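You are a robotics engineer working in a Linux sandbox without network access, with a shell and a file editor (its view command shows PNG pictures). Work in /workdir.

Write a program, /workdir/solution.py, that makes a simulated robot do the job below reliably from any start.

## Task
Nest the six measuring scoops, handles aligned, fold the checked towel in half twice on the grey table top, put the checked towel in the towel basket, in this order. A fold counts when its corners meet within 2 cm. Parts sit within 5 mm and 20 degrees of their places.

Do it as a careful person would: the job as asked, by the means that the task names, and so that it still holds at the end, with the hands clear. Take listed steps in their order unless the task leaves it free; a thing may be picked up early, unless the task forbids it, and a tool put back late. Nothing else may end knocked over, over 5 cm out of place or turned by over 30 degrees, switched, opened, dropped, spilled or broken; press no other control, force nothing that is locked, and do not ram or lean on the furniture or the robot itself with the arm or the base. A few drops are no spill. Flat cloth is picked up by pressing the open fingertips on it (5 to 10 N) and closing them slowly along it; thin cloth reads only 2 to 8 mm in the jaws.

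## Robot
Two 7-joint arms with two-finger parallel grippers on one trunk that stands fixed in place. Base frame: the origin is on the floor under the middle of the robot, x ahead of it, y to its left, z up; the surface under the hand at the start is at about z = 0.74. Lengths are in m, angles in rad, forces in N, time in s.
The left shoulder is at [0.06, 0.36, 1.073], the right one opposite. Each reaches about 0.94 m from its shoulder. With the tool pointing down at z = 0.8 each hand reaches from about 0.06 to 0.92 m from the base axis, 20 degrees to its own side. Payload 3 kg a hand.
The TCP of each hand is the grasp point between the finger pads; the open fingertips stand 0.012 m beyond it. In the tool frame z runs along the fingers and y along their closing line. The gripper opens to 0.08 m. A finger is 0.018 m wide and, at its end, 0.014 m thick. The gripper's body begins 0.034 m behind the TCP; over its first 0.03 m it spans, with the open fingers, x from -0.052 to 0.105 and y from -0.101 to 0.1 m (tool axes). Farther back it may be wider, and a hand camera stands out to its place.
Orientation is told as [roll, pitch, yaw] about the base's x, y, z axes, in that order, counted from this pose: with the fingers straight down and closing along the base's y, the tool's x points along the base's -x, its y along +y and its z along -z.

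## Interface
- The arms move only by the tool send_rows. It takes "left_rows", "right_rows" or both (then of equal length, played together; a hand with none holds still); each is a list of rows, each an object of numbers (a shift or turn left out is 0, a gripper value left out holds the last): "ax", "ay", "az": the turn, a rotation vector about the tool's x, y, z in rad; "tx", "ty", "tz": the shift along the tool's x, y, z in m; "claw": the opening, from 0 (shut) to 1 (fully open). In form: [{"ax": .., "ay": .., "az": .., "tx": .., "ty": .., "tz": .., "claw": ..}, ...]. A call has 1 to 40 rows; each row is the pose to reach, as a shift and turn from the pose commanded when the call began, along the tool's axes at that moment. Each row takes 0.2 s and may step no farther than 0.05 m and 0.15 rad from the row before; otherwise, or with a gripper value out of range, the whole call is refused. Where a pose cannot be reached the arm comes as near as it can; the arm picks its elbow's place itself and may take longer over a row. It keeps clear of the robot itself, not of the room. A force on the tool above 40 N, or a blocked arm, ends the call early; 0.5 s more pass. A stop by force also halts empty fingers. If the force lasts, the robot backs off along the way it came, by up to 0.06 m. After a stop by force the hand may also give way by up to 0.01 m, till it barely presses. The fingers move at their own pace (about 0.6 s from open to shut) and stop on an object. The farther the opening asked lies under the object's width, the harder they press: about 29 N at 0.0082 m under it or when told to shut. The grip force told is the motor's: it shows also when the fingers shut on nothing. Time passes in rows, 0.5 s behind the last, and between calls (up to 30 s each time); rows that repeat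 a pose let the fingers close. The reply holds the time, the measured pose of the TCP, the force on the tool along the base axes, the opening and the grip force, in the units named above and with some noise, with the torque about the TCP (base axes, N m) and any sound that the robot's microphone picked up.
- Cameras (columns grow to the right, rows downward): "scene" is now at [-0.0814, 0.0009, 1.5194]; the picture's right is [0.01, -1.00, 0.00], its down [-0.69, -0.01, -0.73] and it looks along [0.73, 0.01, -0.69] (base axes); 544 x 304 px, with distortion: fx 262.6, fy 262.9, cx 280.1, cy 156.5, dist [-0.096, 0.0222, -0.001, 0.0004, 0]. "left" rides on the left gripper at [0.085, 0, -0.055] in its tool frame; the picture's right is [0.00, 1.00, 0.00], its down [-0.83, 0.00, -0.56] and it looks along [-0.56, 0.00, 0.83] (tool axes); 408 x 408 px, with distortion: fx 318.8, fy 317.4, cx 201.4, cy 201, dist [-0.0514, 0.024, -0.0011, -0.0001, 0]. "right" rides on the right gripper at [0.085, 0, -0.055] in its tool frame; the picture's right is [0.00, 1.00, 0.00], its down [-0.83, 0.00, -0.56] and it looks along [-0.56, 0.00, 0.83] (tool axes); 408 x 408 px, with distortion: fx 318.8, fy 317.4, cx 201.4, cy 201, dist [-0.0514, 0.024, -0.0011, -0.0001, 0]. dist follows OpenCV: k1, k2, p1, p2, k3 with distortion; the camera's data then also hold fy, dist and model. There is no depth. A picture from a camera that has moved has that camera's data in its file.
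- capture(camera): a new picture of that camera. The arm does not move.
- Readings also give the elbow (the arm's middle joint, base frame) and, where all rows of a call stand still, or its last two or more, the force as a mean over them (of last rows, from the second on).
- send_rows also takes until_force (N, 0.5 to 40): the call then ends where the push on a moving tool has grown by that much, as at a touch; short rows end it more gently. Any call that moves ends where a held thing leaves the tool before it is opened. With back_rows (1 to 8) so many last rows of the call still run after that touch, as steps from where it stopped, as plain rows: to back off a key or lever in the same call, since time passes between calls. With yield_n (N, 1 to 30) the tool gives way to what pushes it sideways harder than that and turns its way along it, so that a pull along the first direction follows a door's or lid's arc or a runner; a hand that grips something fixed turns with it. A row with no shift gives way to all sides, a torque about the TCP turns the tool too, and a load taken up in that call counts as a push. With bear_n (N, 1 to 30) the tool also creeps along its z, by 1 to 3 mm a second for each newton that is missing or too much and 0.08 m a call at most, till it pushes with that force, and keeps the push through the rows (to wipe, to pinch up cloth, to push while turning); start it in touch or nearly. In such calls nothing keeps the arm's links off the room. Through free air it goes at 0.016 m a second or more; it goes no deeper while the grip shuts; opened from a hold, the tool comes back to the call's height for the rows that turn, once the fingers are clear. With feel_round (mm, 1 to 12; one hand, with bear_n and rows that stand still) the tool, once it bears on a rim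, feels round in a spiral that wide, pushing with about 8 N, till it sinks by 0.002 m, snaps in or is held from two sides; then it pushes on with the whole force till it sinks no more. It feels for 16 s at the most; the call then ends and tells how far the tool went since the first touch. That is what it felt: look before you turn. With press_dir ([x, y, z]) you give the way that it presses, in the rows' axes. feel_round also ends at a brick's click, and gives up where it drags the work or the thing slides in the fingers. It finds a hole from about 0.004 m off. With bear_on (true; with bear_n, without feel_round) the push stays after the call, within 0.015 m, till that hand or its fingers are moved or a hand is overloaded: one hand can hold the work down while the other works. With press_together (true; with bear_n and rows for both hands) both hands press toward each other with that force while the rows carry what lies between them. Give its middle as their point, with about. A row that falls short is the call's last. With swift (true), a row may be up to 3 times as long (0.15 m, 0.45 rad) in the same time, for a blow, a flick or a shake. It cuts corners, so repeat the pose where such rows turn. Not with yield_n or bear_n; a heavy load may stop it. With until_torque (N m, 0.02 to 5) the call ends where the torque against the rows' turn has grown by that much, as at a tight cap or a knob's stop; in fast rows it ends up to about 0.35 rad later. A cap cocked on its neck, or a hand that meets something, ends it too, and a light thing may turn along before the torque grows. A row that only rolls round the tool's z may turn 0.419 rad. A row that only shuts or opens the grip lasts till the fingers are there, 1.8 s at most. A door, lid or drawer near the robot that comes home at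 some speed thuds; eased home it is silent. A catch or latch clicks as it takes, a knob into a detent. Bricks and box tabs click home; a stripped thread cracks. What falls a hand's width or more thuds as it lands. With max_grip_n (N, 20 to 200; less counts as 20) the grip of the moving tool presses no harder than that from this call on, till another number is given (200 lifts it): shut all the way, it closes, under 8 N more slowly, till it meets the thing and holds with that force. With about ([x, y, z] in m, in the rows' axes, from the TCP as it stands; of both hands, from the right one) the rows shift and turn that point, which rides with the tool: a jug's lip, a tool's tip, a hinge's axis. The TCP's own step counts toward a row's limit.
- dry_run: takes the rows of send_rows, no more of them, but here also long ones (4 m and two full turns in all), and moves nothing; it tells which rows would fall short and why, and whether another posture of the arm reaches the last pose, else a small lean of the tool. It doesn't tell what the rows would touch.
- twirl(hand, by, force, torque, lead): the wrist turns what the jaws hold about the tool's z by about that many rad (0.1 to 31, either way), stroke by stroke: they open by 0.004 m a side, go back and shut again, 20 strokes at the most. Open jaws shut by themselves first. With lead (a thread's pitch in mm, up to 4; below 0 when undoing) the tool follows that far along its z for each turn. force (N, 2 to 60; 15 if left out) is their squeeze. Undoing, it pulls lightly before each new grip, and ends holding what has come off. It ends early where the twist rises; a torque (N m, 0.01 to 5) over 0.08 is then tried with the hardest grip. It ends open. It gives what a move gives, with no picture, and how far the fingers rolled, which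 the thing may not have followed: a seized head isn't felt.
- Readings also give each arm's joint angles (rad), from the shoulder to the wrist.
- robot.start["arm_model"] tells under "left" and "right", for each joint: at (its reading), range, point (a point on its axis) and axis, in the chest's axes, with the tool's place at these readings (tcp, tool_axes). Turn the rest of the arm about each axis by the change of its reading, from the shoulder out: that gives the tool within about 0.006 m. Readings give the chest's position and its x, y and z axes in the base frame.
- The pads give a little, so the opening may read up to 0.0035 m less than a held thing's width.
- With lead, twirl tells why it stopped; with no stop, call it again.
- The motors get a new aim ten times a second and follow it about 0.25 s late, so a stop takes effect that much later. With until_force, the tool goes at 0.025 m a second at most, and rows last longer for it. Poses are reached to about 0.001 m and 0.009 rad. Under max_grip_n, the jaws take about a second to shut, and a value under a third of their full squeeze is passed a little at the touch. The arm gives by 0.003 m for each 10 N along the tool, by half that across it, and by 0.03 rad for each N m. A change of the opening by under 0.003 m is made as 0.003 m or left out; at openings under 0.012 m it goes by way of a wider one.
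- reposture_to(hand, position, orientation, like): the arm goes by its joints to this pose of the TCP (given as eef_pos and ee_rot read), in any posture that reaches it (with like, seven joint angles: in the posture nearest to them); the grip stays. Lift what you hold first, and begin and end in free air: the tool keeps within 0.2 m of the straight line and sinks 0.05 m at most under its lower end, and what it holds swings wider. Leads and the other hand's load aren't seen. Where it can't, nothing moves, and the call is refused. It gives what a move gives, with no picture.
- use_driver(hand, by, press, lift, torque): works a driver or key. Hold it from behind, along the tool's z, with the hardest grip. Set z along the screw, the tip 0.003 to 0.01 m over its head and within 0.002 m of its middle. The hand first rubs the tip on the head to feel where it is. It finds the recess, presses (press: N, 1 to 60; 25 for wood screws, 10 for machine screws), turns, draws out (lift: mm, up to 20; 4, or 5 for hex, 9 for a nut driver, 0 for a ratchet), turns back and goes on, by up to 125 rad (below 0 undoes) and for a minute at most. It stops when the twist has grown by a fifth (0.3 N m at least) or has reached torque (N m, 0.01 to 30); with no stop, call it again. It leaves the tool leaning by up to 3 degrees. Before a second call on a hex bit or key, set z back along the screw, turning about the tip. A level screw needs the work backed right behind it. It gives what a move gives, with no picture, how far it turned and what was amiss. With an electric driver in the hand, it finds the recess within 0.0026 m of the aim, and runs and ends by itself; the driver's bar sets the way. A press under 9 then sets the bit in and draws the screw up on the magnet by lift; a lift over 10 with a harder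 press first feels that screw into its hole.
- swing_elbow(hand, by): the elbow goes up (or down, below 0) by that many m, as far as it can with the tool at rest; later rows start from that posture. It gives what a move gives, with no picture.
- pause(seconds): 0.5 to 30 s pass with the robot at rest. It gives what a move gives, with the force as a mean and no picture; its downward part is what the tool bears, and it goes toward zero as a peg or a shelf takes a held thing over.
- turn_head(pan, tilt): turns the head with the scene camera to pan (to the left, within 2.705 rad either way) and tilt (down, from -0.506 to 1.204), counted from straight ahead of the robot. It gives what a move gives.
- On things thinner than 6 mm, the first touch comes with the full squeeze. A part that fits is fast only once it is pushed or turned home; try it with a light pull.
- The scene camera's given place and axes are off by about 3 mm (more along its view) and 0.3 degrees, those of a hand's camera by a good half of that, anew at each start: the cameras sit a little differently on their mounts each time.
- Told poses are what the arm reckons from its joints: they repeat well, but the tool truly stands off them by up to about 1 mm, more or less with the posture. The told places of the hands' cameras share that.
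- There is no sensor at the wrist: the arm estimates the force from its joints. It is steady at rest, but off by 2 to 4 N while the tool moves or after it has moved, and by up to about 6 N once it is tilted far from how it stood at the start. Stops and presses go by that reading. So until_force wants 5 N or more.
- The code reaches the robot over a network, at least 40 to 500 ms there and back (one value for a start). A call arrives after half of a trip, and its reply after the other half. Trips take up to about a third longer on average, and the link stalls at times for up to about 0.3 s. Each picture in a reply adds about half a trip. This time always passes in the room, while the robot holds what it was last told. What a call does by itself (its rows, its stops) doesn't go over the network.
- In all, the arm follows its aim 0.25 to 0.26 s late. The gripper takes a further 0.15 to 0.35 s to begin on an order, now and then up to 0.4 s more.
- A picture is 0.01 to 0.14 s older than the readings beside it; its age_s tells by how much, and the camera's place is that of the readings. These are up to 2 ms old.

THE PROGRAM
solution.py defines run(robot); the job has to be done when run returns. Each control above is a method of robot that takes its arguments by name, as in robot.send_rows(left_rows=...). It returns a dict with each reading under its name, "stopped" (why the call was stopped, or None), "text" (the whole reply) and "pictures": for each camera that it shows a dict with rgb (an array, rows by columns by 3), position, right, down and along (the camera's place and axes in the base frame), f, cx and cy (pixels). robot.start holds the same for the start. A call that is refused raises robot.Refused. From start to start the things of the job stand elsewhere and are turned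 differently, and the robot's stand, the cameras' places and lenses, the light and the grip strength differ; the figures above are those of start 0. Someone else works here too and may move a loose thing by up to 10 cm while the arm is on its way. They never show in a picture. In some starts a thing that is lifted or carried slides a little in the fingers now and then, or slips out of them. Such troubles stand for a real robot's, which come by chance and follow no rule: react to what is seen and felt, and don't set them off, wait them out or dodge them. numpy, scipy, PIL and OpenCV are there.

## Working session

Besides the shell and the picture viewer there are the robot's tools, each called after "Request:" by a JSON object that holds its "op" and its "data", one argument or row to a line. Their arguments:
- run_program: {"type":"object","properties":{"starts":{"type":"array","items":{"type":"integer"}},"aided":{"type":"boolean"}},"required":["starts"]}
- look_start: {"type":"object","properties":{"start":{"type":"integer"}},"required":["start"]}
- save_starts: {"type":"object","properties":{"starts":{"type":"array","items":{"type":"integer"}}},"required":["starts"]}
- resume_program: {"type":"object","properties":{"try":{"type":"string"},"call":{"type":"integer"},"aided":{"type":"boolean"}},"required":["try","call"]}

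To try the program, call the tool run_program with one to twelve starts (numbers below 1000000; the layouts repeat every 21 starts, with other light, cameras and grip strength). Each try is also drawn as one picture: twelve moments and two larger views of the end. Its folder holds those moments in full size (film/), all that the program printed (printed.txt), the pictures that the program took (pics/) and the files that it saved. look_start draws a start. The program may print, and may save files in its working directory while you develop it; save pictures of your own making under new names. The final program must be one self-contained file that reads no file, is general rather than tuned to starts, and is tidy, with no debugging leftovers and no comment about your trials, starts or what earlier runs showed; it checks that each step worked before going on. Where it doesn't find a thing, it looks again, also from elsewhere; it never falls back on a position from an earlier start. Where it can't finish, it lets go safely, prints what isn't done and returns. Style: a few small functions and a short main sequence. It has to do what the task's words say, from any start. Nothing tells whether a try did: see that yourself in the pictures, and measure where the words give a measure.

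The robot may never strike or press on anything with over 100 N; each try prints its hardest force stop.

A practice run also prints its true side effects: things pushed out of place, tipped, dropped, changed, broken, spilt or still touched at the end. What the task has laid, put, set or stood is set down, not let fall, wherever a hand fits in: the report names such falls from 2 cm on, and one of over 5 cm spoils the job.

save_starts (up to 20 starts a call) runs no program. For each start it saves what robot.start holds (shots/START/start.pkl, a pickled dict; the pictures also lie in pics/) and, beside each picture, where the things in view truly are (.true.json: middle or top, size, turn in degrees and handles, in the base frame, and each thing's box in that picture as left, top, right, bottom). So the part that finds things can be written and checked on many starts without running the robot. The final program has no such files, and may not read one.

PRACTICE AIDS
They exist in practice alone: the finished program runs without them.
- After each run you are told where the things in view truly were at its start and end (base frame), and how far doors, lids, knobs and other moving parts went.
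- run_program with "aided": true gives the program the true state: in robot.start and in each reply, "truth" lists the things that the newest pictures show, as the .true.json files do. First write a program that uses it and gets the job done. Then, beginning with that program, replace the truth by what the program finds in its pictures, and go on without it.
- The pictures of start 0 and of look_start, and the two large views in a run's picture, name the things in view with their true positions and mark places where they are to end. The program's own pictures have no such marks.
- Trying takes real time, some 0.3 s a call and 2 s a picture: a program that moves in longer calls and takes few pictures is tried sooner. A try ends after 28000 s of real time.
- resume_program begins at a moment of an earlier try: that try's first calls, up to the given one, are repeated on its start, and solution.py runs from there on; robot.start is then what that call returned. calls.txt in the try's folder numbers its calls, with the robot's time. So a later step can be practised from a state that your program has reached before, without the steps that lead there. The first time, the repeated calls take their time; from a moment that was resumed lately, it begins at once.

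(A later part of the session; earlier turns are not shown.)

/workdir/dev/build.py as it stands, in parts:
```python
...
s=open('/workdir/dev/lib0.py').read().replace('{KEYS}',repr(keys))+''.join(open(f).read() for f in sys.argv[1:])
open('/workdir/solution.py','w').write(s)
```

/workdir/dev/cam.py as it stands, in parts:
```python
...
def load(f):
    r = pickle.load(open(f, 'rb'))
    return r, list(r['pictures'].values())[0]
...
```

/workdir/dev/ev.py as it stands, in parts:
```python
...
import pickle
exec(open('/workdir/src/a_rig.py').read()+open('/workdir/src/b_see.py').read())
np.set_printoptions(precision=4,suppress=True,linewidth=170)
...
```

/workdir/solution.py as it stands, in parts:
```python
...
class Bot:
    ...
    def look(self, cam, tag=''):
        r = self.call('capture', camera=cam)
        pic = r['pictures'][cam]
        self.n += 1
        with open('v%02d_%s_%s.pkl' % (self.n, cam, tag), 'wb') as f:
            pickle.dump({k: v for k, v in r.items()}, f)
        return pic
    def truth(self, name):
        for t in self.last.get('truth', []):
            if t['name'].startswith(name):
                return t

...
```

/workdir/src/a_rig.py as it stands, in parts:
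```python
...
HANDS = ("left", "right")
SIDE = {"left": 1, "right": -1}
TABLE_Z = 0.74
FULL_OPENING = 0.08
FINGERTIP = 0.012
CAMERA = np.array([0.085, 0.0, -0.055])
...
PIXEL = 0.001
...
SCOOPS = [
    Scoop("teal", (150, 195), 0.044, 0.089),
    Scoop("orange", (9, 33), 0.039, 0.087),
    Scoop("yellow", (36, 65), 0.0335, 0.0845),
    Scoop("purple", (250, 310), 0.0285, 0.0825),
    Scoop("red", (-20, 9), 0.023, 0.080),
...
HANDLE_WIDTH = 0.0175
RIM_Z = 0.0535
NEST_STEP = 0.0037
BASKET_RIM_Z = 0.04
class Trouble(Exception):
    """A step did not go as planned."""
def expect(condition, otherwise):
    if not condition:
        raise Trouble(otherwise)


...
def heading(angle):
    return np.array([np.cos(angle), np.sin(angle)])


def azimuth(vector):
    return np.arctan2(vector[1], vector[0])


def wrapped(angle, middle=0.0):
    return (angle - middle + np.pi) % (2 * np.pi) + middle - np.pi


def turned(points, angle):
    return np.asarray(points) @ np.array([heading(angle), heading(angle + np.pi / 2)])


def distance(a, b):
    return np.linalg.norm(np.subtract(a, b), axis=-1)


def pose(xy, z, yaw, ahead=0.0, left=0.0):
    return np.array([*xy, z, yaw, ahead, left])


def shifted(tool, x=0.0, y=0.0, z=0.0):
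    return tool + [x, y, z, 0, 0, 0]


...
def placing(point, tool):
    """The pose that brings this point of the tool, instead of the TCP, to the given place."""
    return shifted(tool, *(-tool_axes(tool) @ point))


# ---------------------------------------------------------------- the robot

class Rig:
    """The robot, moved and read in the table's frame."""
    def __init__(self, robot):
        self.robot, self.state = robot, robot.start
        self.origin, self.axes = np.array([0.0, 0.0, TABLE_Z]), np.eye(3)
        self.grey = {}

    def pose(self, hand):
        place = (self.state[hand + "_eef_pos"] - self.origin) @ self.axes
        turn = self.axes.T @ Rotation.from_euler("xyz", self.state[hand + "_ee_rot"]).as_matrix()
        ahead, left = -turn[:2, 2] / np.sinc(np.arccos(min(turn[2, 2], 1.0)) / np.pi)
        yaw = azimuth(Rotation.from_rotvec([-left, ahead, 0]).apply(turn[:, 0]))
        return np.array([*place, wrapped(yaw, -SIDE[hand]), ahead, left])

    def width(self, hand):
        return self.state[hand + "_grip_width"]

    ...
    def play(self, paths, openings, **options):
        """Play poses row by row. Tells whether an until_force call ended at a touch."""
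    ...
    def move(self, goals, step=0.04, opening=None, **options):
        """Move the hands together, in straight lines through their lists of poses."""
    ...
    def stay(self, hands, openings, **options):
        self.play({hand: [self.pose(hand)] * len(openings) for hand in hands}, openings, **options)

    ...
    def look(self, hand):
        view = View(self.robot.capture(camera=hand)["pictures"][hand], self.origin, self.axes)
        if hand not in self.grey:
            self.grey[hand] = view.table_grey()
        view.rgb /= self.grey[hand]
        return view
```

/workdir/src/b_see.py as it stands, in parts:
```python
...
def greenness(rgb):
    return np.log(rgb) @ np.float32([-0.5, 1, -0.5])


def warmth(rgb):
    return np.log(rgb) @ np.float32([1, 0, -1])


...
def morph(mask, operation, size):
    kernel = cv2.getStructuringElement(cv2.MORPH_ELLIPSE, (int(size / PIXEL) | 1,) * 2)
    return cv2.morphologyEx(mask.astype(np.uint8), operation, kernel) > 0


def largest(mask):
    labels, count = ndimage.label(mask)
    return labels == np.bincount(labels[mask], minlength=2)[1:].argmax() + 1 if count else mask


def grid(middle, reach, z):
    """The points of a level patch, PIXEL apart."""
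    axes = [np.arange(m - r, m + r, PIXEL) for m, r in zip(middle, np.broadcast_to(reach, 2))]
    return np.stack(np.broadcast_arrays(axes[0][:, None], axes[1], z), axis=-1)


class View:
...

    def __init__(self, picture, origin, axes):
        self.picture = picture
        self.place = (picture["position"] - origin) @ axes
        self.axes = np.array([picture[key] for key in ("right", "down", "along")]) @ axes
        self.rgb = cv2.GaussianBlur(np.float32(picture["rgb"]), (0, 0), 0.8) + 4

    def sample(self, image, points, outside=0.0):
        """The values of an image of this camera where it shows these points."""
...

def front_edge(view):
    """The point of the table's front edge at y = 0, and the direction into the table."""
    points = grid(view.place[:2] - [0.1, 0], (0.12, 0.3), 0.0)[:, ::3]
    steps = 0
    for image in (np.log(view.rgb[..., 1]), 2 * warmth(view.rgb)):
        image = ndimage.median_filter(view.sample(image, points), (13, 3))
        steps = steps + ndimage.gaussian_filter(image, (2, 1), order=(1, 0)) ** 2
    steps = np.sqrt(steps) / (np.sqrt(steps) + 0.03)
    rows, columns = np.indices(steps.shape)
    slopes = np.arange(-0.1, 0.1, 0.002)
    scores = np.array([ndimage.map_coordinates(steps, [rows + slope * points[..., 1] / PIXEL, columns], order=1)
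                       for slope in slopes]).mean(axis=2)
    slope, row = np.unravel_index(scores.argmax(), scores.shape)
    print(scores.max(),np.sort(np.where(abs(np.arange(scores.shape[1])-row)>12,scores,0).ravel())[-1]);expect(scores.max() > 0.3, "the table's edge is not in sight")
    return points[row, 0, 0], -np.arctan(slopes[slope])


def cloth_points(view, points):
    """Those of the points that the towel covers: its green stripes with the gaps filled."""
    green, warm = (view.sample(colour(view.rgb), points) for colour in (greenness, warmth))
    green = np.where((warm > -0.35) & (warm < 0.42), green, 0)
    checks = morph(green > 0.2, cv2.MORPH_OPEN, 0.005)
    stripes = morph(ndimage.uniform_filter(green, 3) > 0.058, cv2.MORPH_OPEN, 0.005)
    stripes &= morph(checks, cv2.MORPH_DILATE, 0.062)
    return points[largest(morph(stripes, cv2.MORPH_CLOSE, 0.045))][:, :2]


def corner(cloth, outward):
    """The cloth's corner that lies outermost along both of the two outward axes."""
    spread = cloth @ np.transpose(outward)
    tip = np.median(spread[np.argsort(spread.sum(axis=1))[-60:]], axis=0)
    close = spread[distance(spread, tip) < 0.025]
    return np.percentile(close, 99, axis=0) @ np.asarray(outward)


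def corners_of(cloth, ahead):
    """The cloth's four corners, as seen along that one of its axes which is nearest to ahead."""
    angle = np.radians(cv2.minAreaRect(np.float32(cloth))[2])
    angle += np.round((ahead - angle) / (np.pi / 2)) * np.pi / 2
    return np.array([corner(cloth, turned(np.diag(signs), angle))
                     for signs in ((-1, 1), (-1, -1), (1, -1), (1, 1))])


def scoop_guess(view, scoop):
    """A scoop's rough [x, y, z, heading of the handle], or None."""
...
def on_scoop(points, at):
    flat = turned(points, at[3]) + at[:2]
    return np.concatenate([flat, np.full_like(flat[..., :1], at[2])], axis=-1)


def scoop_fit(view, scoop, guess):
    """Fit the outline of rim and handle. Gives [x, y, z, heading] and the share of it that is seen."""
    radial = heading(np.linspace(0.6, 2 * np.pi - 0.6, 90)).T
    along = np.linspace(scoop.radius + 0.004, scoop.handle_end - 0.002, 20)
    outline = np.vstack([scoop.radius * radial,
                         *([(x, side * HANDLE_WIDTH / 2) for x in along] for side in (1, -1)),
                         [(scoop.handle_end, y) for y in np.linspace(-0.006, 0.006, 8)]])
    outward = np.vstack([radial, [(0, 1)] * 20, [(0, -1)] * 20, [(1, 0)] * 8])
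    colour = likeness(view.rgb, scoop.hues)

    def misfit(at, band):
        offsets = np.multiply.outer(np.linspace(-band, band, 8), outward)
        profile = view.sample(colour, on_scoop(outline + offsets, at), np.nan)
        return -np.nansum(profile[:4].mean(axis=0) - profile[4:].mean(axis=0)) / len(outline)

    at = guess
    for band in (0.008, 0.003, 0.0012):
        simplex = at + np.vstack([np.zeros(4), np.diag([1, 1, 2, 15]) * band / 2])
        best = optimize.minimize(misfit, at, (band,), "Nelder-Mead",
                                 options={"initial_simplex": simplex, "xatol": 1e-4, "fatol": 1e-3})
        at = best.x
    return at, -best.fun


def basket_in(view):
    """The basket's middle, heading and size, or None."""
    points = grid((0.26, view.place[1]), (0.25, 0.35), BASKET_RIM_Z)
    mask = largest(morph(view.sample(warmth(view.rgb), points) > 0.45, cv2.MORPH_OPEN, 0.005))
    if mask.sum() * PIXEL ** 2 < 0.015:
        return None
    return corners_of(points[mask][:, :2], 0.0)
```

View /workdir/dev/m.png

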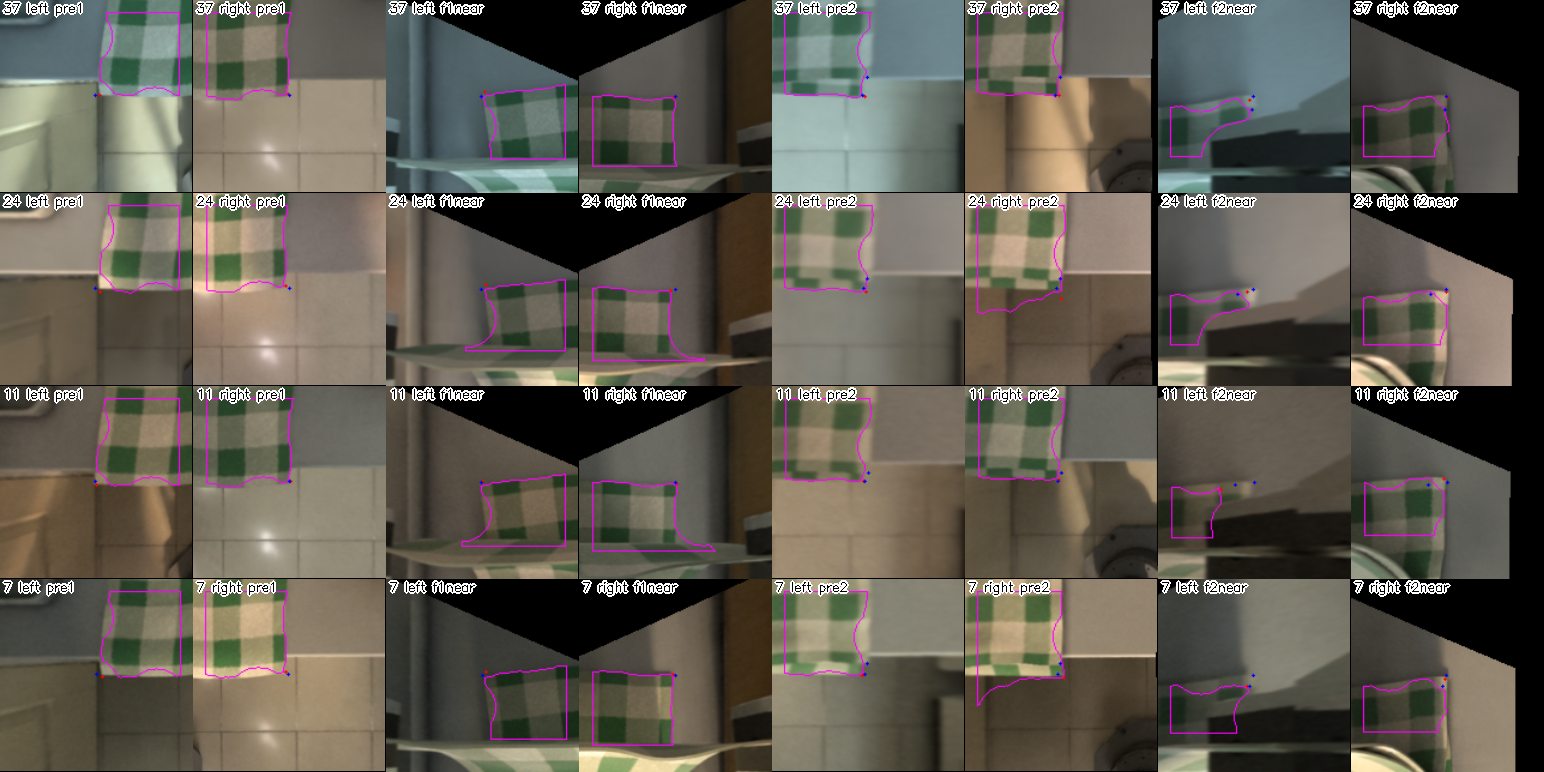

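```bash
cd /workdir && python3 - <<'E'
s=open('src/a_rig.py').read()
s=s.replace("""        self.origin, self.axes = np.array([0.0, 0.0, TABLE_Z]), np.eye(3)
""","""        self.origin = np.array([0.0, 0.0, TABLE_Z])
""").replace("""        place = (self.state[hand + "_eef_pos"] - self.origin) @ self.axes
        turn = self.axes.T @ Rotation""","""        place = self.state[hand + "_eef_pos"] - self.origin
        turn = Rotation""").replace("[hand], self.origin, self.axes)","[hand], self.origin)")
s=s.replace('''# ---------------------------------------------------------------- the robot
''','''def overhead(xy, height, yaw, lean):
    """The pose that holds the hand's camera over a place, leaning it toward straight down."""
    return placing(CAMERA, pose(xy, height, yaw, *(-lean * heading(yaw))))


# ---------------------------------------------------------------- the robot
''')
open('src/a_rig.py','w').write(s)
s=open('src/b_see.py').read()
s=s.replace("def __init__(self, picture, origin, axes):","def __init__(self, picture, origin):").replace('(picture["position"] - origin) @ axes','picture["position"] - origin').replace('"along")]) @ axes','"along")])')
a=s.index('def front_edge'); b=s.index('def cloth_points')
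s=s[:a]+'''def front_edge(view):
    """The x of the longest sharp step in colour across the picture, leaving green things out."""
    points = grid(view.place[:2] - [0.1, 0], (0.12, 0.3), 0.0)[:, ::3]
    steps = 0
    for image in (np.log(view.rgb[..., 1]), 2 * warmth(view.rgb)):
        image = ndimage.median_filter(view.sample(image, points), (13, 3))
        steps = np.hypot(steps, ndimage.gaussian_filter(image, (2, 1), order=(1, 0)))
    green = morph(view.sample(greenness(view.rgb), points) > 0.07, cv2.MORPH_DILATE, 0.005)
    scores = np.where(green, 0, steps / (steps + 0.03)).mean(axis=1)
    return points[scores.argmax(), 0, 0] if scores.max() > 0.3 else None


'''+s[b:]
s=s.replace("""    return at, -best.fun
""","""    return at, -best.fun / max(view.sample(np.ones_like(colour), on_scoop(outline, at)).mean(), 0.3)
""")
a=s.index('def basket_in')
s=s[:a]+'''def towel_in(view):
    return cloth_points(view, grid((0.22, view.place[1]), (0.29, 0.32), 0.002))


def basket_in(view):
    points = grid((0.26, view.place[1]), (0.25, 0.32), BASKET_RIM_Z)
    tan = view.sample(warmth(view.rgb), points) > 0.45
    return points[largest(morph(tan, cv2.MORPH_OPEN, 0.005))][:, :2]


'''
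open('src/b_see.py','w').write(s)
E
cat > src/c_act.py <<'E'
# ---------------------------------------------------------------- looking round

def park_left(rig, y):
    here = rig.pose("left")
    rig.move({"left": [shifted(here, z=max(0.0, 0.18 - here[2])), pose((-0.06, y), 0.26, 0.5)]})


def survey(rig, x, y):
    """A picture straight down from high over a place, by the right hand."""
    here = rig.pose("right")
    clear = shifted(here, z=max(0.0, 0.15 - here[2]))
    rig.move({"right": [clear, overhead((x, y), 0.5, np.pi, 0.59)]}, opening=FULL_OPENING)
    return rig.look("right")


def find_table(rig):
    """Put the frame's origin on the table's front edge."""
    rig.move({"left": [pose((0.5, 0.3), 0.3, 0.0)]})
    for x, y in ((0.62, -0.1), (0.55, -0.2), (0.7, -0.3)):
        edge = front_edge(survey(rig, x, y))
        if edge is not None:
            rig.origin[0] = edge
            return
    raise Trouble("the table's edge is not in sight")


def find_flat(rig, outline_in, y, ahead=0.0):
    """The corners of the towel or of the basket, looked for from over y and then from beside it."""
    for y in (y, y - 0.2, y + 0.2):
        for _ in range(3):
            y = np.clip(y, -0.65, 0.15)
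            outline = outline_in(survey(rig, 0.11, y))
            if len(outline) * PIXEL ** 2 < 0.012:
                break
            if np.abs(outline[:, 1] - y).max() < 0.275:
                return corners_of(outline, ahead)
            y = outline[:, 1].mean()
    raise Trouble("it is not in sight")


# ---------------------------------------------------------------- the scoops

def yaw_for(handle):
    """The left hand's yaw that has its camera on the cup's side, as far as the wrist turns."""
    return np.clip(wrapped(handle, -0.8), -3.55, 2.0)


def find_scoop(rig, scoop, seen):
    """Measure a scoop from straight above. seen keeps where each one was last."""
    lookouts = [pose((0.04, y), 0.3, 0.0) for y in (0.33, 0.15, 0.48)]
    for _ in range(8):
        at = seen.pop(scoop, None)
        if at is None:
            expect(lookouts, f"the {scoop.name} scoop is not in sight")
            rig.move({"left": [lookouts.pop(0)]}, opening=FULL_OPENING)
            view = rig.look("left")
            seen.update({other: scoop_guess(view, other) for other in SCOOPS})
            continue
        rig.move({"left": [overhead(at[:2], 0.21, yaw_for(at[3]), 0.35)]}, opening=0.032)
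        view = rig.look("left")
        guess = scoop_guess(view, scoop)
        if guess is not None:
            seen[scoop], share = scoop_fit(view, scoop, guess)
            if share > 0.45 and distance(seen[scoop][:2], at[:2]) < 0.02:
                return seen[scoop], view
    raise Trouble(f"the {scoop.name} scoop does not stand upright")


def find_nest(rig, count, seen):
    """The [x, y, z, heading] of the top rim of the count largest scoops, checked to be nested."""
    top, view = find_scoop(rig, SCOOPS[count - 1], seen)
    middles = [top[:2]]
    for level, scoop in enumerate(SCOOPS[:count - 1]):
        at, share = scoop_fit(view, scoop, np.array([*top[:2], RIM_Z + level * NEST_STEP, top[3]]))
        if share > 0.25 and distance(at[:2], top[:2]) < 0.007:
            middles.append(at[:2])
    rim = RIM_Z + (count - 1) * NEST_STEP
    expect(len(middles) > count / 2 and top[2] < rim + 0.02, "a scoop does not sit in the nest")
    return np.array([*np.median(middles, axis=0), rim, top[3]])


def handle_grip(scoop, at):
    """The pose that holds the handle by its sides, next to the cup."""
    place = at[:2] + (scoop.radius + 0.016) * heading(at[3])
    return pose(place, at[2] + FINGERTIP - 0.009, yaw_for(at[3]))


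def pick_scoop(rig, scoop, at):
    grip = handle_grip(scoop, at)
    rig.move({"left": [shifted(grip, z=0.045)]})
    now, share = scoop_fit(rig.look("left"), scoop, at)
    expect(share > 0.4 and distance(now[:2], at[:2]) < 0.005, "the scoop has been moved")
    expect(not rig.move({"left": [grip]}, 0.01, until_force=7), "the fingers met something")
    rig.stay(["left"], [0.0], max_grip_n=30)
    expect(holds_handle(rig), "the handle is not in the jaws")


def holds_handle(rig):
    return abs(rig.width("left") - HANDLE_WIDTH) < 0.004


def lower_into(rig, scoop, goal):
    """Carry the held scoop over the nest, line it up by sight and lower it. Tells whether it went in."""
    grip = handle_grip(scoop, goal)
    over = shifted(grip, z=0.056)
    rig.move({"left": [pose(rig.pose("left")[:2], over[2], rig.pose("left")[3]), over]}, 0.02)
    held, share = scoop_fit(rig.look("left"), scoop, goal + [0, 0, 0.056, 0])
    expect(share > 0.4 and holds_handle(rig), "the scoop has slipped")
    over = shifted(rig.pose("left"), *(goal - held)[:2])
    down = shifted(over, z=-0.05)
    rig.move({"left": [over]})
    rig.move({"left": [down]}, 0.005, until_force=6)
    return rig.pose("left")[2] < down[2] + 0.012


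def add_scoop(rig, level, nest, seen):
    """Put one scoop into the nest; if it will not go in, put it back."""
    scoop = SCOOPS[level]
    at = find_scoop(rig, scoop, seen)[0].copy()
    goal = nest + [0, 0, NEST_STEP, 0]
    if at[2] < goal[2] + 0.02:
        at[2] = goal[2] if distance(at[:2], nest[:2]) < 0.02 else RIM_Z
    pick_scoop(rig, scoop, at)
    went_in = lower_into(rig, scoop, goal) or lower_into(rig, scoop, goal)
    if not went_in:
        lower_into(rig, scoop, at)
    seen[scoop] = goal if went_in else at
    rig.stay(["left"], [0.028], max_grip_n=200)
    rig.rise(["left"], 0.04)


def nest_scoops(rig):
    seen, nests = {}, {}

    def add(level):
        nest = nests.pop(level) if level in nests else find_nest(rig, level, seen)
        add_scoop(rig, level, nest, seen)
        grown = find_nest(rig, level + 1, seen)
        expect(abs(wrapped(grown[3] - nest[3])) < 0.2, "the handles are not aligned")
        nests[level + 1] = grown

    for level in range(1, len(SCOOPS)):
        persist(rig, add, level, tries=4)


# ---------------------------------------------------------------- the towel

def own_heading(corners):
    return azimuth(corners[2] + corners[3] - corners[0] - corners[1])


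def slide(rig, corners, goal):
    """Press on the towel and slide it until its corners lie at goal: a wide one with both hands."""
    if distance(corners[0], corners[1]) > 0.3:
        presses = {"left": ([0.69, 0.07, 0.02, 0.22], 1.3), "right": ([0.07, 0.69, 0.22, 0.02], -1.3)}
        opening, base = 0.04, own_heading(corners)
    else:
        presses, opening, base = {"right": ([0.25] * 4, np.pi)}, FULL_OPENING, 0.0
    turn = wrapped(own_heading(goal) - own_heading(corners))
    starts = {hand: pose(share @ corners, 0.023, yaw + base) for hand, (share, yaw) in presses.items()}
    rig.move({hand: [shifted(start, z=0.1), start] for hand, start in starts.items()}, opening=opening)
    rig.stay(presses, [opening] * 6, bear_n=7)
    rig.move({hand: [pose(share @ goal, rig.pose(hand)[2], yaw + base + turn)]
              for hand, (share, yaw) in presses.items()}, 0.008, bear_n=7)
    rig.rise(presses, 0.06)
    if "left" in presses:
        park_left(rig, goal[:, 1].mean() + 0.32)


def bring_to_edge(rig, corners, aim, target, slack):
    """Slide the towel until the point that aim names lies at target, and its heading is 0."""
    for _ in range(6):
        anchor, ahead = aim(corners)
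        if np.all(np.abs([*(anchor - target), ahead]) < [0.003, 0.02, slack]):
            return corners
        goal = turned(corners - anchor, -ahead) + target + [0.04 * (abs(ahead) > 0.5), 0]
        slide(rig, corners, goal)
        corners = find_flat(rig, towel_in, goal[:, 1].mean(), own_heading(goal))
    raise Trouble("the towel will not lie at the table's edge")


def see_corner(rig, hand, near, outward, beyond=-np.inf):
    """A corner of the towel from close by, leaving out what lies before x = beyond."""
    points = grid(near - 0.01 * np.array(outward), 0.06, 0.002)
    cloth = cloth_points(rig.look(hand), points[points[:, 0, 0] > beyond])
    expect(len(cloth) > 300, "the towel's corner is not in sight")
    found = corner(cloth, np.diag(outward))
    expect(distance(found, near) < 0.035, "the towel's corner is not where it was")
    return found


def grip_flap(rig, flaps):
    """Take what sticks out over the table's edge by its faces: one finger rises under it."""
    tilt, low = 0.36, -0.021

    def finger_at(flap, x, z, opening=FULL_OPENING):
        tool = pose((x, flap[1]), z, flap[3], tilt, flap[5])
        return placing([0, -np.sign(np.sin(flap[3]) * -1) * opening / 2, FINGERTIP], tool)

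    under = {hand: flap[0] + 0.005 for hand, flap in flaps.items()}
    rig.move({hand: [finger_at(flap, under[hand] - 0.015, 0.03)] for hand, flap in flaps.items()},
             opening=FULL_OPENING)
    rig.move({hand: [finger_at(flap, under[hand] - back, low) for back in (0.015, 0.0)]
              for hand, flap in flaps.items()}, 0.015)
    rise = [(0.1, 0.22), (0.23, 0.43), (0.39, 0.62), (0.57, 0.78), (0.78, 0.91), (1.0, 1.0)]
    openings = [*np.arange(0.075, 0.014, -0.005), 0.0, 0.0, 0.0, 0.0]
    rig.play({hand: [finger_at(flap, under[hand] + a * (-0.004 - under[hand]), low + b * (0.004 - low))
                     for a, b in rise] for hand, flap in flaps.items()}, [FULL_OPENING] * len(rise))
    rig.play({hand: [finger_at(flap, -0.004, 0.004, max(opening + 0.005, 0.012)) for opening in openings]
              for hand, flap in flaps.items()}, openings)
    check_cloth(rig, flaps)


def check_cloth(rig, hands):
    for hand in hands:
        expect(rig.width(hand) > 0.0009, f"the towel is not in the {hand} hand")


Fold = namedtuple("Fold", "drag_to spread short skew lean")
FIRST_FOLD = Fold(drag_to=-0.076, spread=0.005, short=0.013, skew=0.008, lean=-0.35)
SECOND_FOLD = Fold(drag_to=-0.162, spread=0.002, short=0.005, skew=0.0, lean=-0.25)


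def fold_over(rig, corners, flaps, watched, fold):
    """Take the near edge, draw the towel in, and lay that edge on the far one."""
    outward = {0: (-1, 1), 1: (-1, -1)}
    rig.move({hand: [pose((0.008, flap[1]), 0.13, flap[3], 0.0, flap[5])] for hand, flap in flaps.items()},
             opening=FULL_OPENING)
    near = np.mean([see_corner(rig, hand, corners[k], outward[k]) for hand, k in watched.items()], axis=0)
    before = corners[list(watched.values())].mean(axis=0)
    expect(distance(near, before) < 0.015, "the towel has been moved")
    grip_flap(rig, {hand: shifted(flap, y=near[1] - before[1]) for hand, flap in flaps.items()})

    def tips(x, y, z, lean=0.0, spread=fold.spread):
        return {hand: placing([0, 0, FINGERTIP], pose((x[hand] if isinstance(x, dict) else x,
                                                       flap[1] - before[1] + y + SIDE[hand] * spread),
                                                      z, flap[3], lean, flap[5]))
                for hand, flap in flaps.items()}

    def through(step, *stops, **options):
        rig.move({hand: [stop[hand] for stop in stops] for hand in flaps}, step, **options)

    rig.rise(flaps, 0.025)
    through(0.02, tips(fold.drag_to, near[1], 0.058))
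    check_cloth(rig, flaps)
    short = fold.short - before[0]
    radius = distance(corners[1], corners[2]) / 2 - short
    far_y = {hand: corners[3 - k, 1] + near[1] - before[1] for hand, k in watched.items()}
    x, y = FAR_EDGE - short, np.mean(list(far_y.values())) + fold.skew
    through(0.015, tips(x - 1.1 * radius, y, 0.75 * radius), tips(x - 0.55 * radius, y, 0.68 * radius),
            tips(x - 0.035, y, 0.07))
    check_cloth(rig, flaps)
    far = {hand: see_corner(rig, hand, np.array([FAR_EDGE, far_y[hand]]), (1, outward[k][1]), x - 0.02)
           for hand, k in watched.items()}
    x = {hand: far.get(hand, far["right"])[0] - short for hand in flaps}
    y = np.mean([place[1] for place in far.values()]) + fold.skew
    laid = tips(x, y, 0.012, fold.lean, fold.spread - 0.002)
    through(0.008, {hand: shifted(tool, -0.015, 0, 0.028) for hand, tool in laid.items()}, laid)
    through(0.002, {hand: shifted(tool, 0.006) for hand, tool in laid.items()}, opening=0.016)
    through(0.008, *({hand: tool + [dx, 0, dz, 0, -fold.lean * back, 0] for hand, tool in laid.items()}
                     for dx, dz, back in ((0.036, 0.015, 0.5), (0.026, 0.06, 1.0))))
    rig.move({hand: [shifted(rig.pose(hand), -0.06, SIDE[hand] * 0.03, 0.09)] for hand in flaps})


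FAR_EDGE = 0.197


def fold_first(rig, lane):
    def aim(corners):
        return corners[:2].mean(axis=0), azimuth(corners[0] - corners[1]) - np.pi / 2

    corners = bring_to_edge(rig, find_flat(rig, towel_in, lane), aim, (-0.013, lane), 0.012)
    flaps = {"left": pose(corners[0] - [0, 0.015], 0, 1.5), "right": pose(corners[1] + [0, 0.015], 0, -1.5)}
    fold_over(rig, corners, flaps, {"left": 0, "right": 1}, FIRST_FOLD)
    park_left(rig, lane + 0.32)


def fold_second(rig, lane):
    def aim(corners):
        return corners[1], azimuth(corners[2] - corners[1])

    middle = np.clip(0.0, lane - 0.08, lane + 0.06)
    corners = bring_to_edge(rig, find_flat(rig, towel_in, lane, np.pi / 2), aim, (-0.014, middle - 0.076), 0.025)
    flaps = {"left": pose(corners[1] + [0, 0.137], 0, -np.pi / 2, left=-0.15),
             "right": pose(corners[1] + [0, 0.017], 0, np.pi / 2, left=0.15)}
    fold_over(rig, corners, flaps, {"right": 1}, SECOND_FOLD)
    park_left(rig, lane + 0.32)


def lay_in_basket(rig, lane):
    """Lift the folded towel by its four corners and lay it along the basket's diagonal."""
    def aim(corners):
        return corners[1], azimuth(corners[3] - corners[1])

    corners = bring_to_edge(rig, find_flat(rig, towel_in, lane, np.pi / 2), aim, (-0.032, lane - 0.06), 0.08)
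    basket = find_flat(rig, basket_in, lane - 0.39)
    rig.move({"right": [pose((0.008, corners[1, 1] - 0.02), 0.14, np.pi / 2)]})
    rig.look("right")
    grip_flap(rig, {"right": pose(corners[1], 0, np.pi / 2)})
    length = distance(corners[1], corners[3]) - 0.028
    rig.rise(["right"], 0.03)
    rig.move({"right": [pose((0.028, corners[1, 1]), length + 0.07, np.pi / 2)]}, 0.02)
    check_cloth(rig, ["right"])
    angle = own_heading(basket) - 0.645
    end, along = basket.mean(axis=0) - 0.092 * heading(angle), heading(angle)

    def at(back, z, lean=0.2 * along):
        return pose(end + back * along, z, np.pi / 2 + angle, *lean)

    rig.move({"right": [at(length - 0.02, length + 0.07, (0.2, 0))]}, 0.02)
    rig.stay(["right"], [None] * 4)
    check_cloth(rig, ["right"])
    rig.move({"right": [at(length - 0.02, length, (0.2, 0)), at(0.42 * length + 0.02, 0.62 * length),
                        at(0.02, 0.074), at(0.0, 0.03)]}, 0.015)
    rig.move({"right": [at(-0.006, 0.03)]}, 0.002, opening=0.024)
    rig.move({"right": [at(-0.018, 0.05), at(-0.02, 0.11)]}, 0.008)
    find_flat(rig, towel_in, basket[:, 1].mean())


# ---------------------------------------------------------------- the job

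def let_go(rig):
    """Lower what a hand still holds until it touches, open the hands and lift them clear."""
    low = [hand for hand in HANDS if rig.pose(hand)[2] < 0.11]
    if low:
        rig.stay(low, [max(0.03, *map(rig.width, low))])
        rig.rise(low, 0.08)


def persist(rig, step, *arguments, tries=3):
    for left in reversed(range(tries)):
        try:
            return step(rig, *arguments) if step.__name__ != "add" else step(*arguments)
        except Trouble as trouble:
            print("setback:", trouble)
            let_go(rig)
            if not left:
                raise


def towel_lane(rig):
    park_left(rig, 0.3)
    towel = find_flat(rig, towel_in, -0.05)
    middle = towel[:, 1].mean()
    basket = find_flat(rig, basket_in, middle - 0.38)
    return np.clip(basket[:, 1].max() + 0.267, middle - 0.035, middle + 0.035)


def run(robot):
    rig = Rig(robot)
    try:
        find_table(rig)
        nest_scoops(rig)
        lane = towel_lane(rig)
        for step in (fold_first, fold_second, lay_in_basket):
            persist(rig, step, lane, tries=2)
    except Trouble as trouble:
        print("not done:", trouble)
E
cat > dev/wrap.py <<'E'


# ======== development wrapper ========
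import builtins, pickle, inspect, traceback
np.set_printoptions(precision=4, suppress=True, linewidth=200)
def log(*a):
    with open('log.txt','a') as f: builtins.print(*a,file=f)
def print(*a): log('PRINT',*a); builtins.print(*a)
def mm(c): return np.round(np.array(c)*1000).astype(int).tolist()
class Spy:
    def __init__(s,robot):
        s.r=robot; s.start=robot.start; s.Refused=robot.Refused; s.n=0; s.k=0; s.truth={}; s.note(robot.start); s.t=0
    def note(s,r):
        for t in r.get('truth',[]) or []:
            if 'centre' in t: s.truth[t['name'].split()[0]]=t
    def where(s):
        return '>'.join(f.function for f in inspect.stack(0)[::-1] if f.function not in ('run','_run','where','call','move','play','stay','rise','look','w','persist','<listcomp>','<dictcomp>') and f.filename==__file__)
    def __getattr__(s,name):
        def call(**kw):
            r=getattr(s.r,name)(**kw); s.k+=1; wh=s.where()
            if name=='capture':
                s.n+=1; s.note(r); r2=dict(r); r2['origin']=RIG[0].origin.copy(); r2['grey']=dict(RIG[0].grey); r2['where']=wh
                with open('v%02d_%s_%s.pkl'%(s.n,kw['camera'][0],wh.split('>')[-1]),'wb') as f: pickle.dump(r2,f)
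            else:
                s.t=r['clock']
                with open('arm.txt','a') as f: builtins.print(s.k,'%.1f'%r['clock'],wh,*[np.round(r[h+k],3 if k in('_eef_pos',) else 4 if 'width' in k else 2).tolist() for h in HANDS for k in ('_eef_pos','_ee_rot','_grip_width','_force','_elbow')],file=f)
                if r.get('stopped'): log('  STOP',s.k,wh,r['stopped'][:90])
                odd=[l for l in r['text'].splitlines() if any(w in l for w in ('reach','other arm','thud','sound'))]
                if odd: log('  NOTE',s.k,wh,' | '.join(odd)[:260])
            return r
        return call
RIG=[]
def traced(name,show):
    f=globals()[name]
    def w(*a,**k):
        out=f(*a,**k)
        try: show(out,*a,**k)
        except Exception: log(traceback.format_exc())
        return out
    w.__name__=name; globals()[name]=w
def T(name): return RIG[0].robot.truth.get(name)
def tcorn():
    t=T('checked'); return None if t is None or 'own_corners' not in t else np.array(t['own_corners'])-RIG[0].origin*[0,0,1]-[0.5125,0,0]
def show_fit(out,view,scoop,guess):
    t=T(scoop.name); at,q=out; caller=inspect.stack(0)[2].function; e=''
    if t:
        a=np.radians(t['yaw']); tr=np.r_[np.array(t['centre'][:2])-RIG[0].origin[:2]-(scoop.handle_end-scoop.radius)/2*heading(a),t['foot_top_z'][1]-0.74,a]
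        e='err %s %.0f tilt %s'%(mm((at-tr)[:3]),np.degrees(wrapped(at[3]-tr[3])),t['tilt'])
    log('    fit',RIG[0].robot.n,caller,scoop.name,mm(at[:3]),'%.0f q%.2f'%(np.degrees(at[3]),q),e)
def show_flat(out,rig,outline_in,*a):
    c=tcorn(); e=''
    if c is not None and outline_in is towel_in: e='true %s top %s'%(mm(c),T('checked')['top_z'])
    log('  flat',rig.robot.n,'t=%.0f'%rig.robot.t,outline_in.__name__,mm(out),mm(distance(out,np.roll(out,1,0))),e)
def show_corner(out,rig,hand,near,*a):
    c=tcorn(); log('  corner',rig.robot.n,hand,mm(out),'expected',mm(near),'' if c is None else mm(c))
def show_step(name):
    return lambda out,rig,*a,**k: log('DONE',name,'call',rig.robot.k,'t=%.0f'%rig.robot.t,out if out is not None else '', 'w',rig.width('left'),rig.width('right'))
traced('scoop_fit',show_fit); traced('find_flat',show_flat); traced('see_corner',show_corner)
traced('find_table',lambda o,rig: log('edge',rig.origin[0]))
for _n in ('nest_scoops','fold_first','fold_second','lay_in_basket','grip_flap','towel_lane'):
    if _n in globals(): traced(_n,show_step(_n))
traced('check_cloth',lambda o,rig,hands: log('  widths',[rig.width(h) for h in hands]))
_init=Rig.__init__
def _i(s,robot): _init(s,robot); RIG[:]=[s]
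Rig.__init__=_i
_run=run
def run(robot):
    _run(Spy(robot))
E
cat > dev/mk.sh <<'E'
#!/bin/bash
# mk.sh [extra files]: builds the development solution.py
cd /workdir; cat src/a_rig.py src/b_see.py src/c_act.py "$@" dev/wrap.py > solution.py; python3 -m py_compile solution.py && python3 -m pyflakes solution.py 2>/dev/null
E
chmod +x dev/mk.sh; dev/mk.sh; grep -n "finger_at" src/c_act.py | head -3
```

```text
196:    def finger_at(flap, x, z, opening=FULL_OPENING):
201:    rig.move({hand: [finger_at(flap, under[hand] - 0.015, 0.03)] for hand, flap in flaps.items()},
203:    rig.move({hand: [finger_at(flap, under[hand] - back, low) for back in (0.015, 0.0)]
```

```bash
cd /workdir && sed -i 's/\[0, -np.sign(np.sin(flap\[3\]) \* -1) \* opening \/ 2, FINGERTIP\]/[0, np.sign(flap[3]) * opening \/ 2, FINGERTIP]/' src/c_act.py && cat > dev/mock.py <<'E'
"""Kinematic stand-in with scripted vision: catches crashes and row limits in src/."""
import pickle,glob,sys,os,numpy as np
from scipy.spatial.transform import Rotation as Rot
DOWN=np.diag([-1.,1,-1])
class Refused(Exception): pass
class Mock:
    Refused=Refused
    def __init__(s):
        s.start=pickle.load(open('/workdir/shots/7/start.pkl','rb')); s.r=dict(s.start); s.n=0
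    def send_rows(s,**kw):
        r=dict(s.r); r['stopped']=None; r['pictures']={}; r['text']=''
        for h in ('left','right'):
            rows=kw.get(h+'_rows')
            if not rows: continue
            n=len(rows); assert 1<=n<=40,n
            p0=np.array(r[h+'_eef_pos']); R0=Rot.from_euler('xyz',r[h+'_ee_rot']).as_matrix()@DOWN; p,R=p0,R0
            for w in rows:
                assert all(type(v) is float for v in w.values()),w
                q=p0+R0@[w.get(k,0) for k in('tx','ty','tz')]; Q=R0@Rot.from_rotvec([w.get(k,0) for k in('ax','ay','az')]).as_matrix()
                assert np.linalg.norm(q-p)<=0.05 and Rot.from_matrix(R.T@Q).magnitude()<=0.15,('step',s.n,np.linalg.norm(q-p),Rot.from_matrix(R.T@Q).magnitude())
                p,R=q,Q
                if 'claw' in w: assert 0<=w['claw']<=1; r[h+'_grip_width']=max(0.08*w['claw'],0.0175 if 'max_grip_n' in kw else 0.002)
            r[h+'_eef_pos']=p.tolist(); r[h+'_ee_rot']=Rot.from_matrix(R@DOWN).as_euler('xyz').tolist()
        r['clock']+=0.2*n+0.7; s.r=r; s.n+=1; return r
    def capture(s,camera): return dict(stopped=None,text='',pictures={camera:s.start['pictures'][camera]})
os.makedirs('/tmp/mock',exist_ok=True); os.chdir('/tmp/mock'); os.system('rm -f /tmp/mock/*')
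src=open('/workdir/solution.py').read()
FAKE='''
W={s:np.array(p) for s,p in zip(SCOOPS,[(0.11,0.36,RIM_Z,1.57),(0.22,0.36,RIM_Z,1.57),(0.32,0.35,RIM_Z,1.57),(0.27,0.48,RIM_Z,-1.57),(0.16,0.49,RIM_Z,-1.57),(0.08,0.5,RIM_Z,-1.57)])}
S={'c':np.array([[.012,.261],[.054,-.16],[.369,-.139],[.327,.282]])}
def front_edge(v): return 0.5125
def scoop_guess(v,s): return W[s].copy()
def scoop_fit(v,s,g): return np.array(g),0.8
_li=lower_into
def lower_into(rig,s,goal): W[s]=goal; return _li(rig,s,goal)
def fill(c): a=np.linspace(0,1,300)[:,None,None]; b=a.swapaxes(0,1); return (c[0]*(1-a)*(1-b)+c[1]*a*(1-b)+c[2]*a*b+c[3]*(1-a)*b).reshape(-1,2)
def towel_in(v): return fill(S['c'])
def basket_in(v): return fill(np.array([[.07,-.215],[.07,-.465],[.35,-.465],[.35,-.215]]))
def see_corner(rig,hand,near,*a,**k): return np.array(near)
_sl=slide
def slide(rig,c,g,*a,**k): _sl(rig,c,g,*a,**k); S['c']=g
_fo=fold_over
def fold_over(rig,c,*a,**k):
    _fo(rig,c,*a,**k); d=distance(c[1],c[2])/2; S['c']=np.array([[.2-d,c[0,1]],[.2-d,c[1,1]],[.2,c[1,1]],[.2,c[0,1]]])
'''
k='# ======== development wrapper'
src=src.replace(k,FAKE+k) if k in src else src+FAKE
open('/tmp/mock/s.py','w').write(src)
import runpy
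m=Mock(); runpy.run_path('/tmp/mock/s.py')['run'](m); print('ok',m.n,'calls',m.r['clock'],'s')
E
dev/mk.sh; python3 dev/mock.py; grep -v fit /tmp/mock/log.txt | cut -c1-200
```

```text
ok 128 calls 326.40000000000003 s
edge 0.5125
DONE nest_scoops call 77 t=113  w 0.032 0.08
  flat 25 t=119 towel_in [[12, 261], [54, -161], [369, -139], [327, 283]] [316, 424, 316, 424] 
  flat 26 t=122 basket_in [[70, -215], [70, -465], [350, -465], [350, -215]] [280, 250, 280, 250] 
DONE towel_lane call 84 t=122 0.052000000000000046 w 0.032 0.08
  flat 27 t=125 towel_in [[12, 261], [54, -161], [369, -139], [327, 283]] [316, 424, 316, 424] 
  flat 28 t=149 towel_in [[-13, 264], [-13, -161], [303, -169], [303, 255]] [316, 424, 316, 424] 
  corner 28 left [-13, 264] expected [-13, 264] 
  corner 28 right [-13, -161] expected [-13, -161] 
  widths [0.002, 0.002]
DONE grip_flap call 98 t=166  w 0.002 0.002
  widths [0.002, 0.002]
  widths [0.002, 0.002]
  corner 28 left [197, 255] expected [197, 255] 
  corner 28 right [197, -169] expected [197, -169] 
DONE fold_first call 106 t=184  w 0.016 0.016
  flat 29 t=192 towel_in [[42, -161], [200, -161], [200, 264], [42, 264]] [424, 158, 424, 158] 
  flat 30 t=206 towel_in [[26, 82], [26, -76], [450, -76], [450, 82]] [424, 158, 424, 158] 
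  flat 31 t=217 towel_in [[-14, 82], [-14, -76], [410, -76], [410, 82]] [424, 158, 424, 158] 
  corner 31 right [-14, -76] expected [-14, -76] 
  widths [0.002, 0.002]
DONE grip_flap call 125 t=230  w 0.002 0.002
  widths [0.002, 0.002]
  widths [0.002, 0.002]
  corner 31 right [197, -76] expected [197, -76] 
DONE fold_second call 133 t=251  w 0.016 0.016
  flat 32 t=255 towel_in [[-12, -76], [200, -76], [200, 82], [-12, 82]] [158, 212, 158, 212] 
  flat 33 t=271 towel_in [[178, 119], [8, -8], [102, -135], [272, -8]] [158, 212, 158, 212] 
  flat 34 t=282 towel_in [[138, 119], [-32, -8], [62, -135], [232, -8]] [158, 212, 158, 212] 
  flat 35 t=284 basket_in [[70, -215], [70, -465], [350, -465], [350, -215]] [280, 250, 280, 250] 
  widths [0.002]
DONE grip_flap call 155 t=297  w 0.016 0.002
  widths [0.002]
  widths [0.002]
  flat 38 t=326 towel_in [[-32, -8], [62, -135], [232, -8], [138, 119]] [212, 158, 212, 158] 
DONE lay_in_basket call 166 t=326  w 0.016 0.08
```

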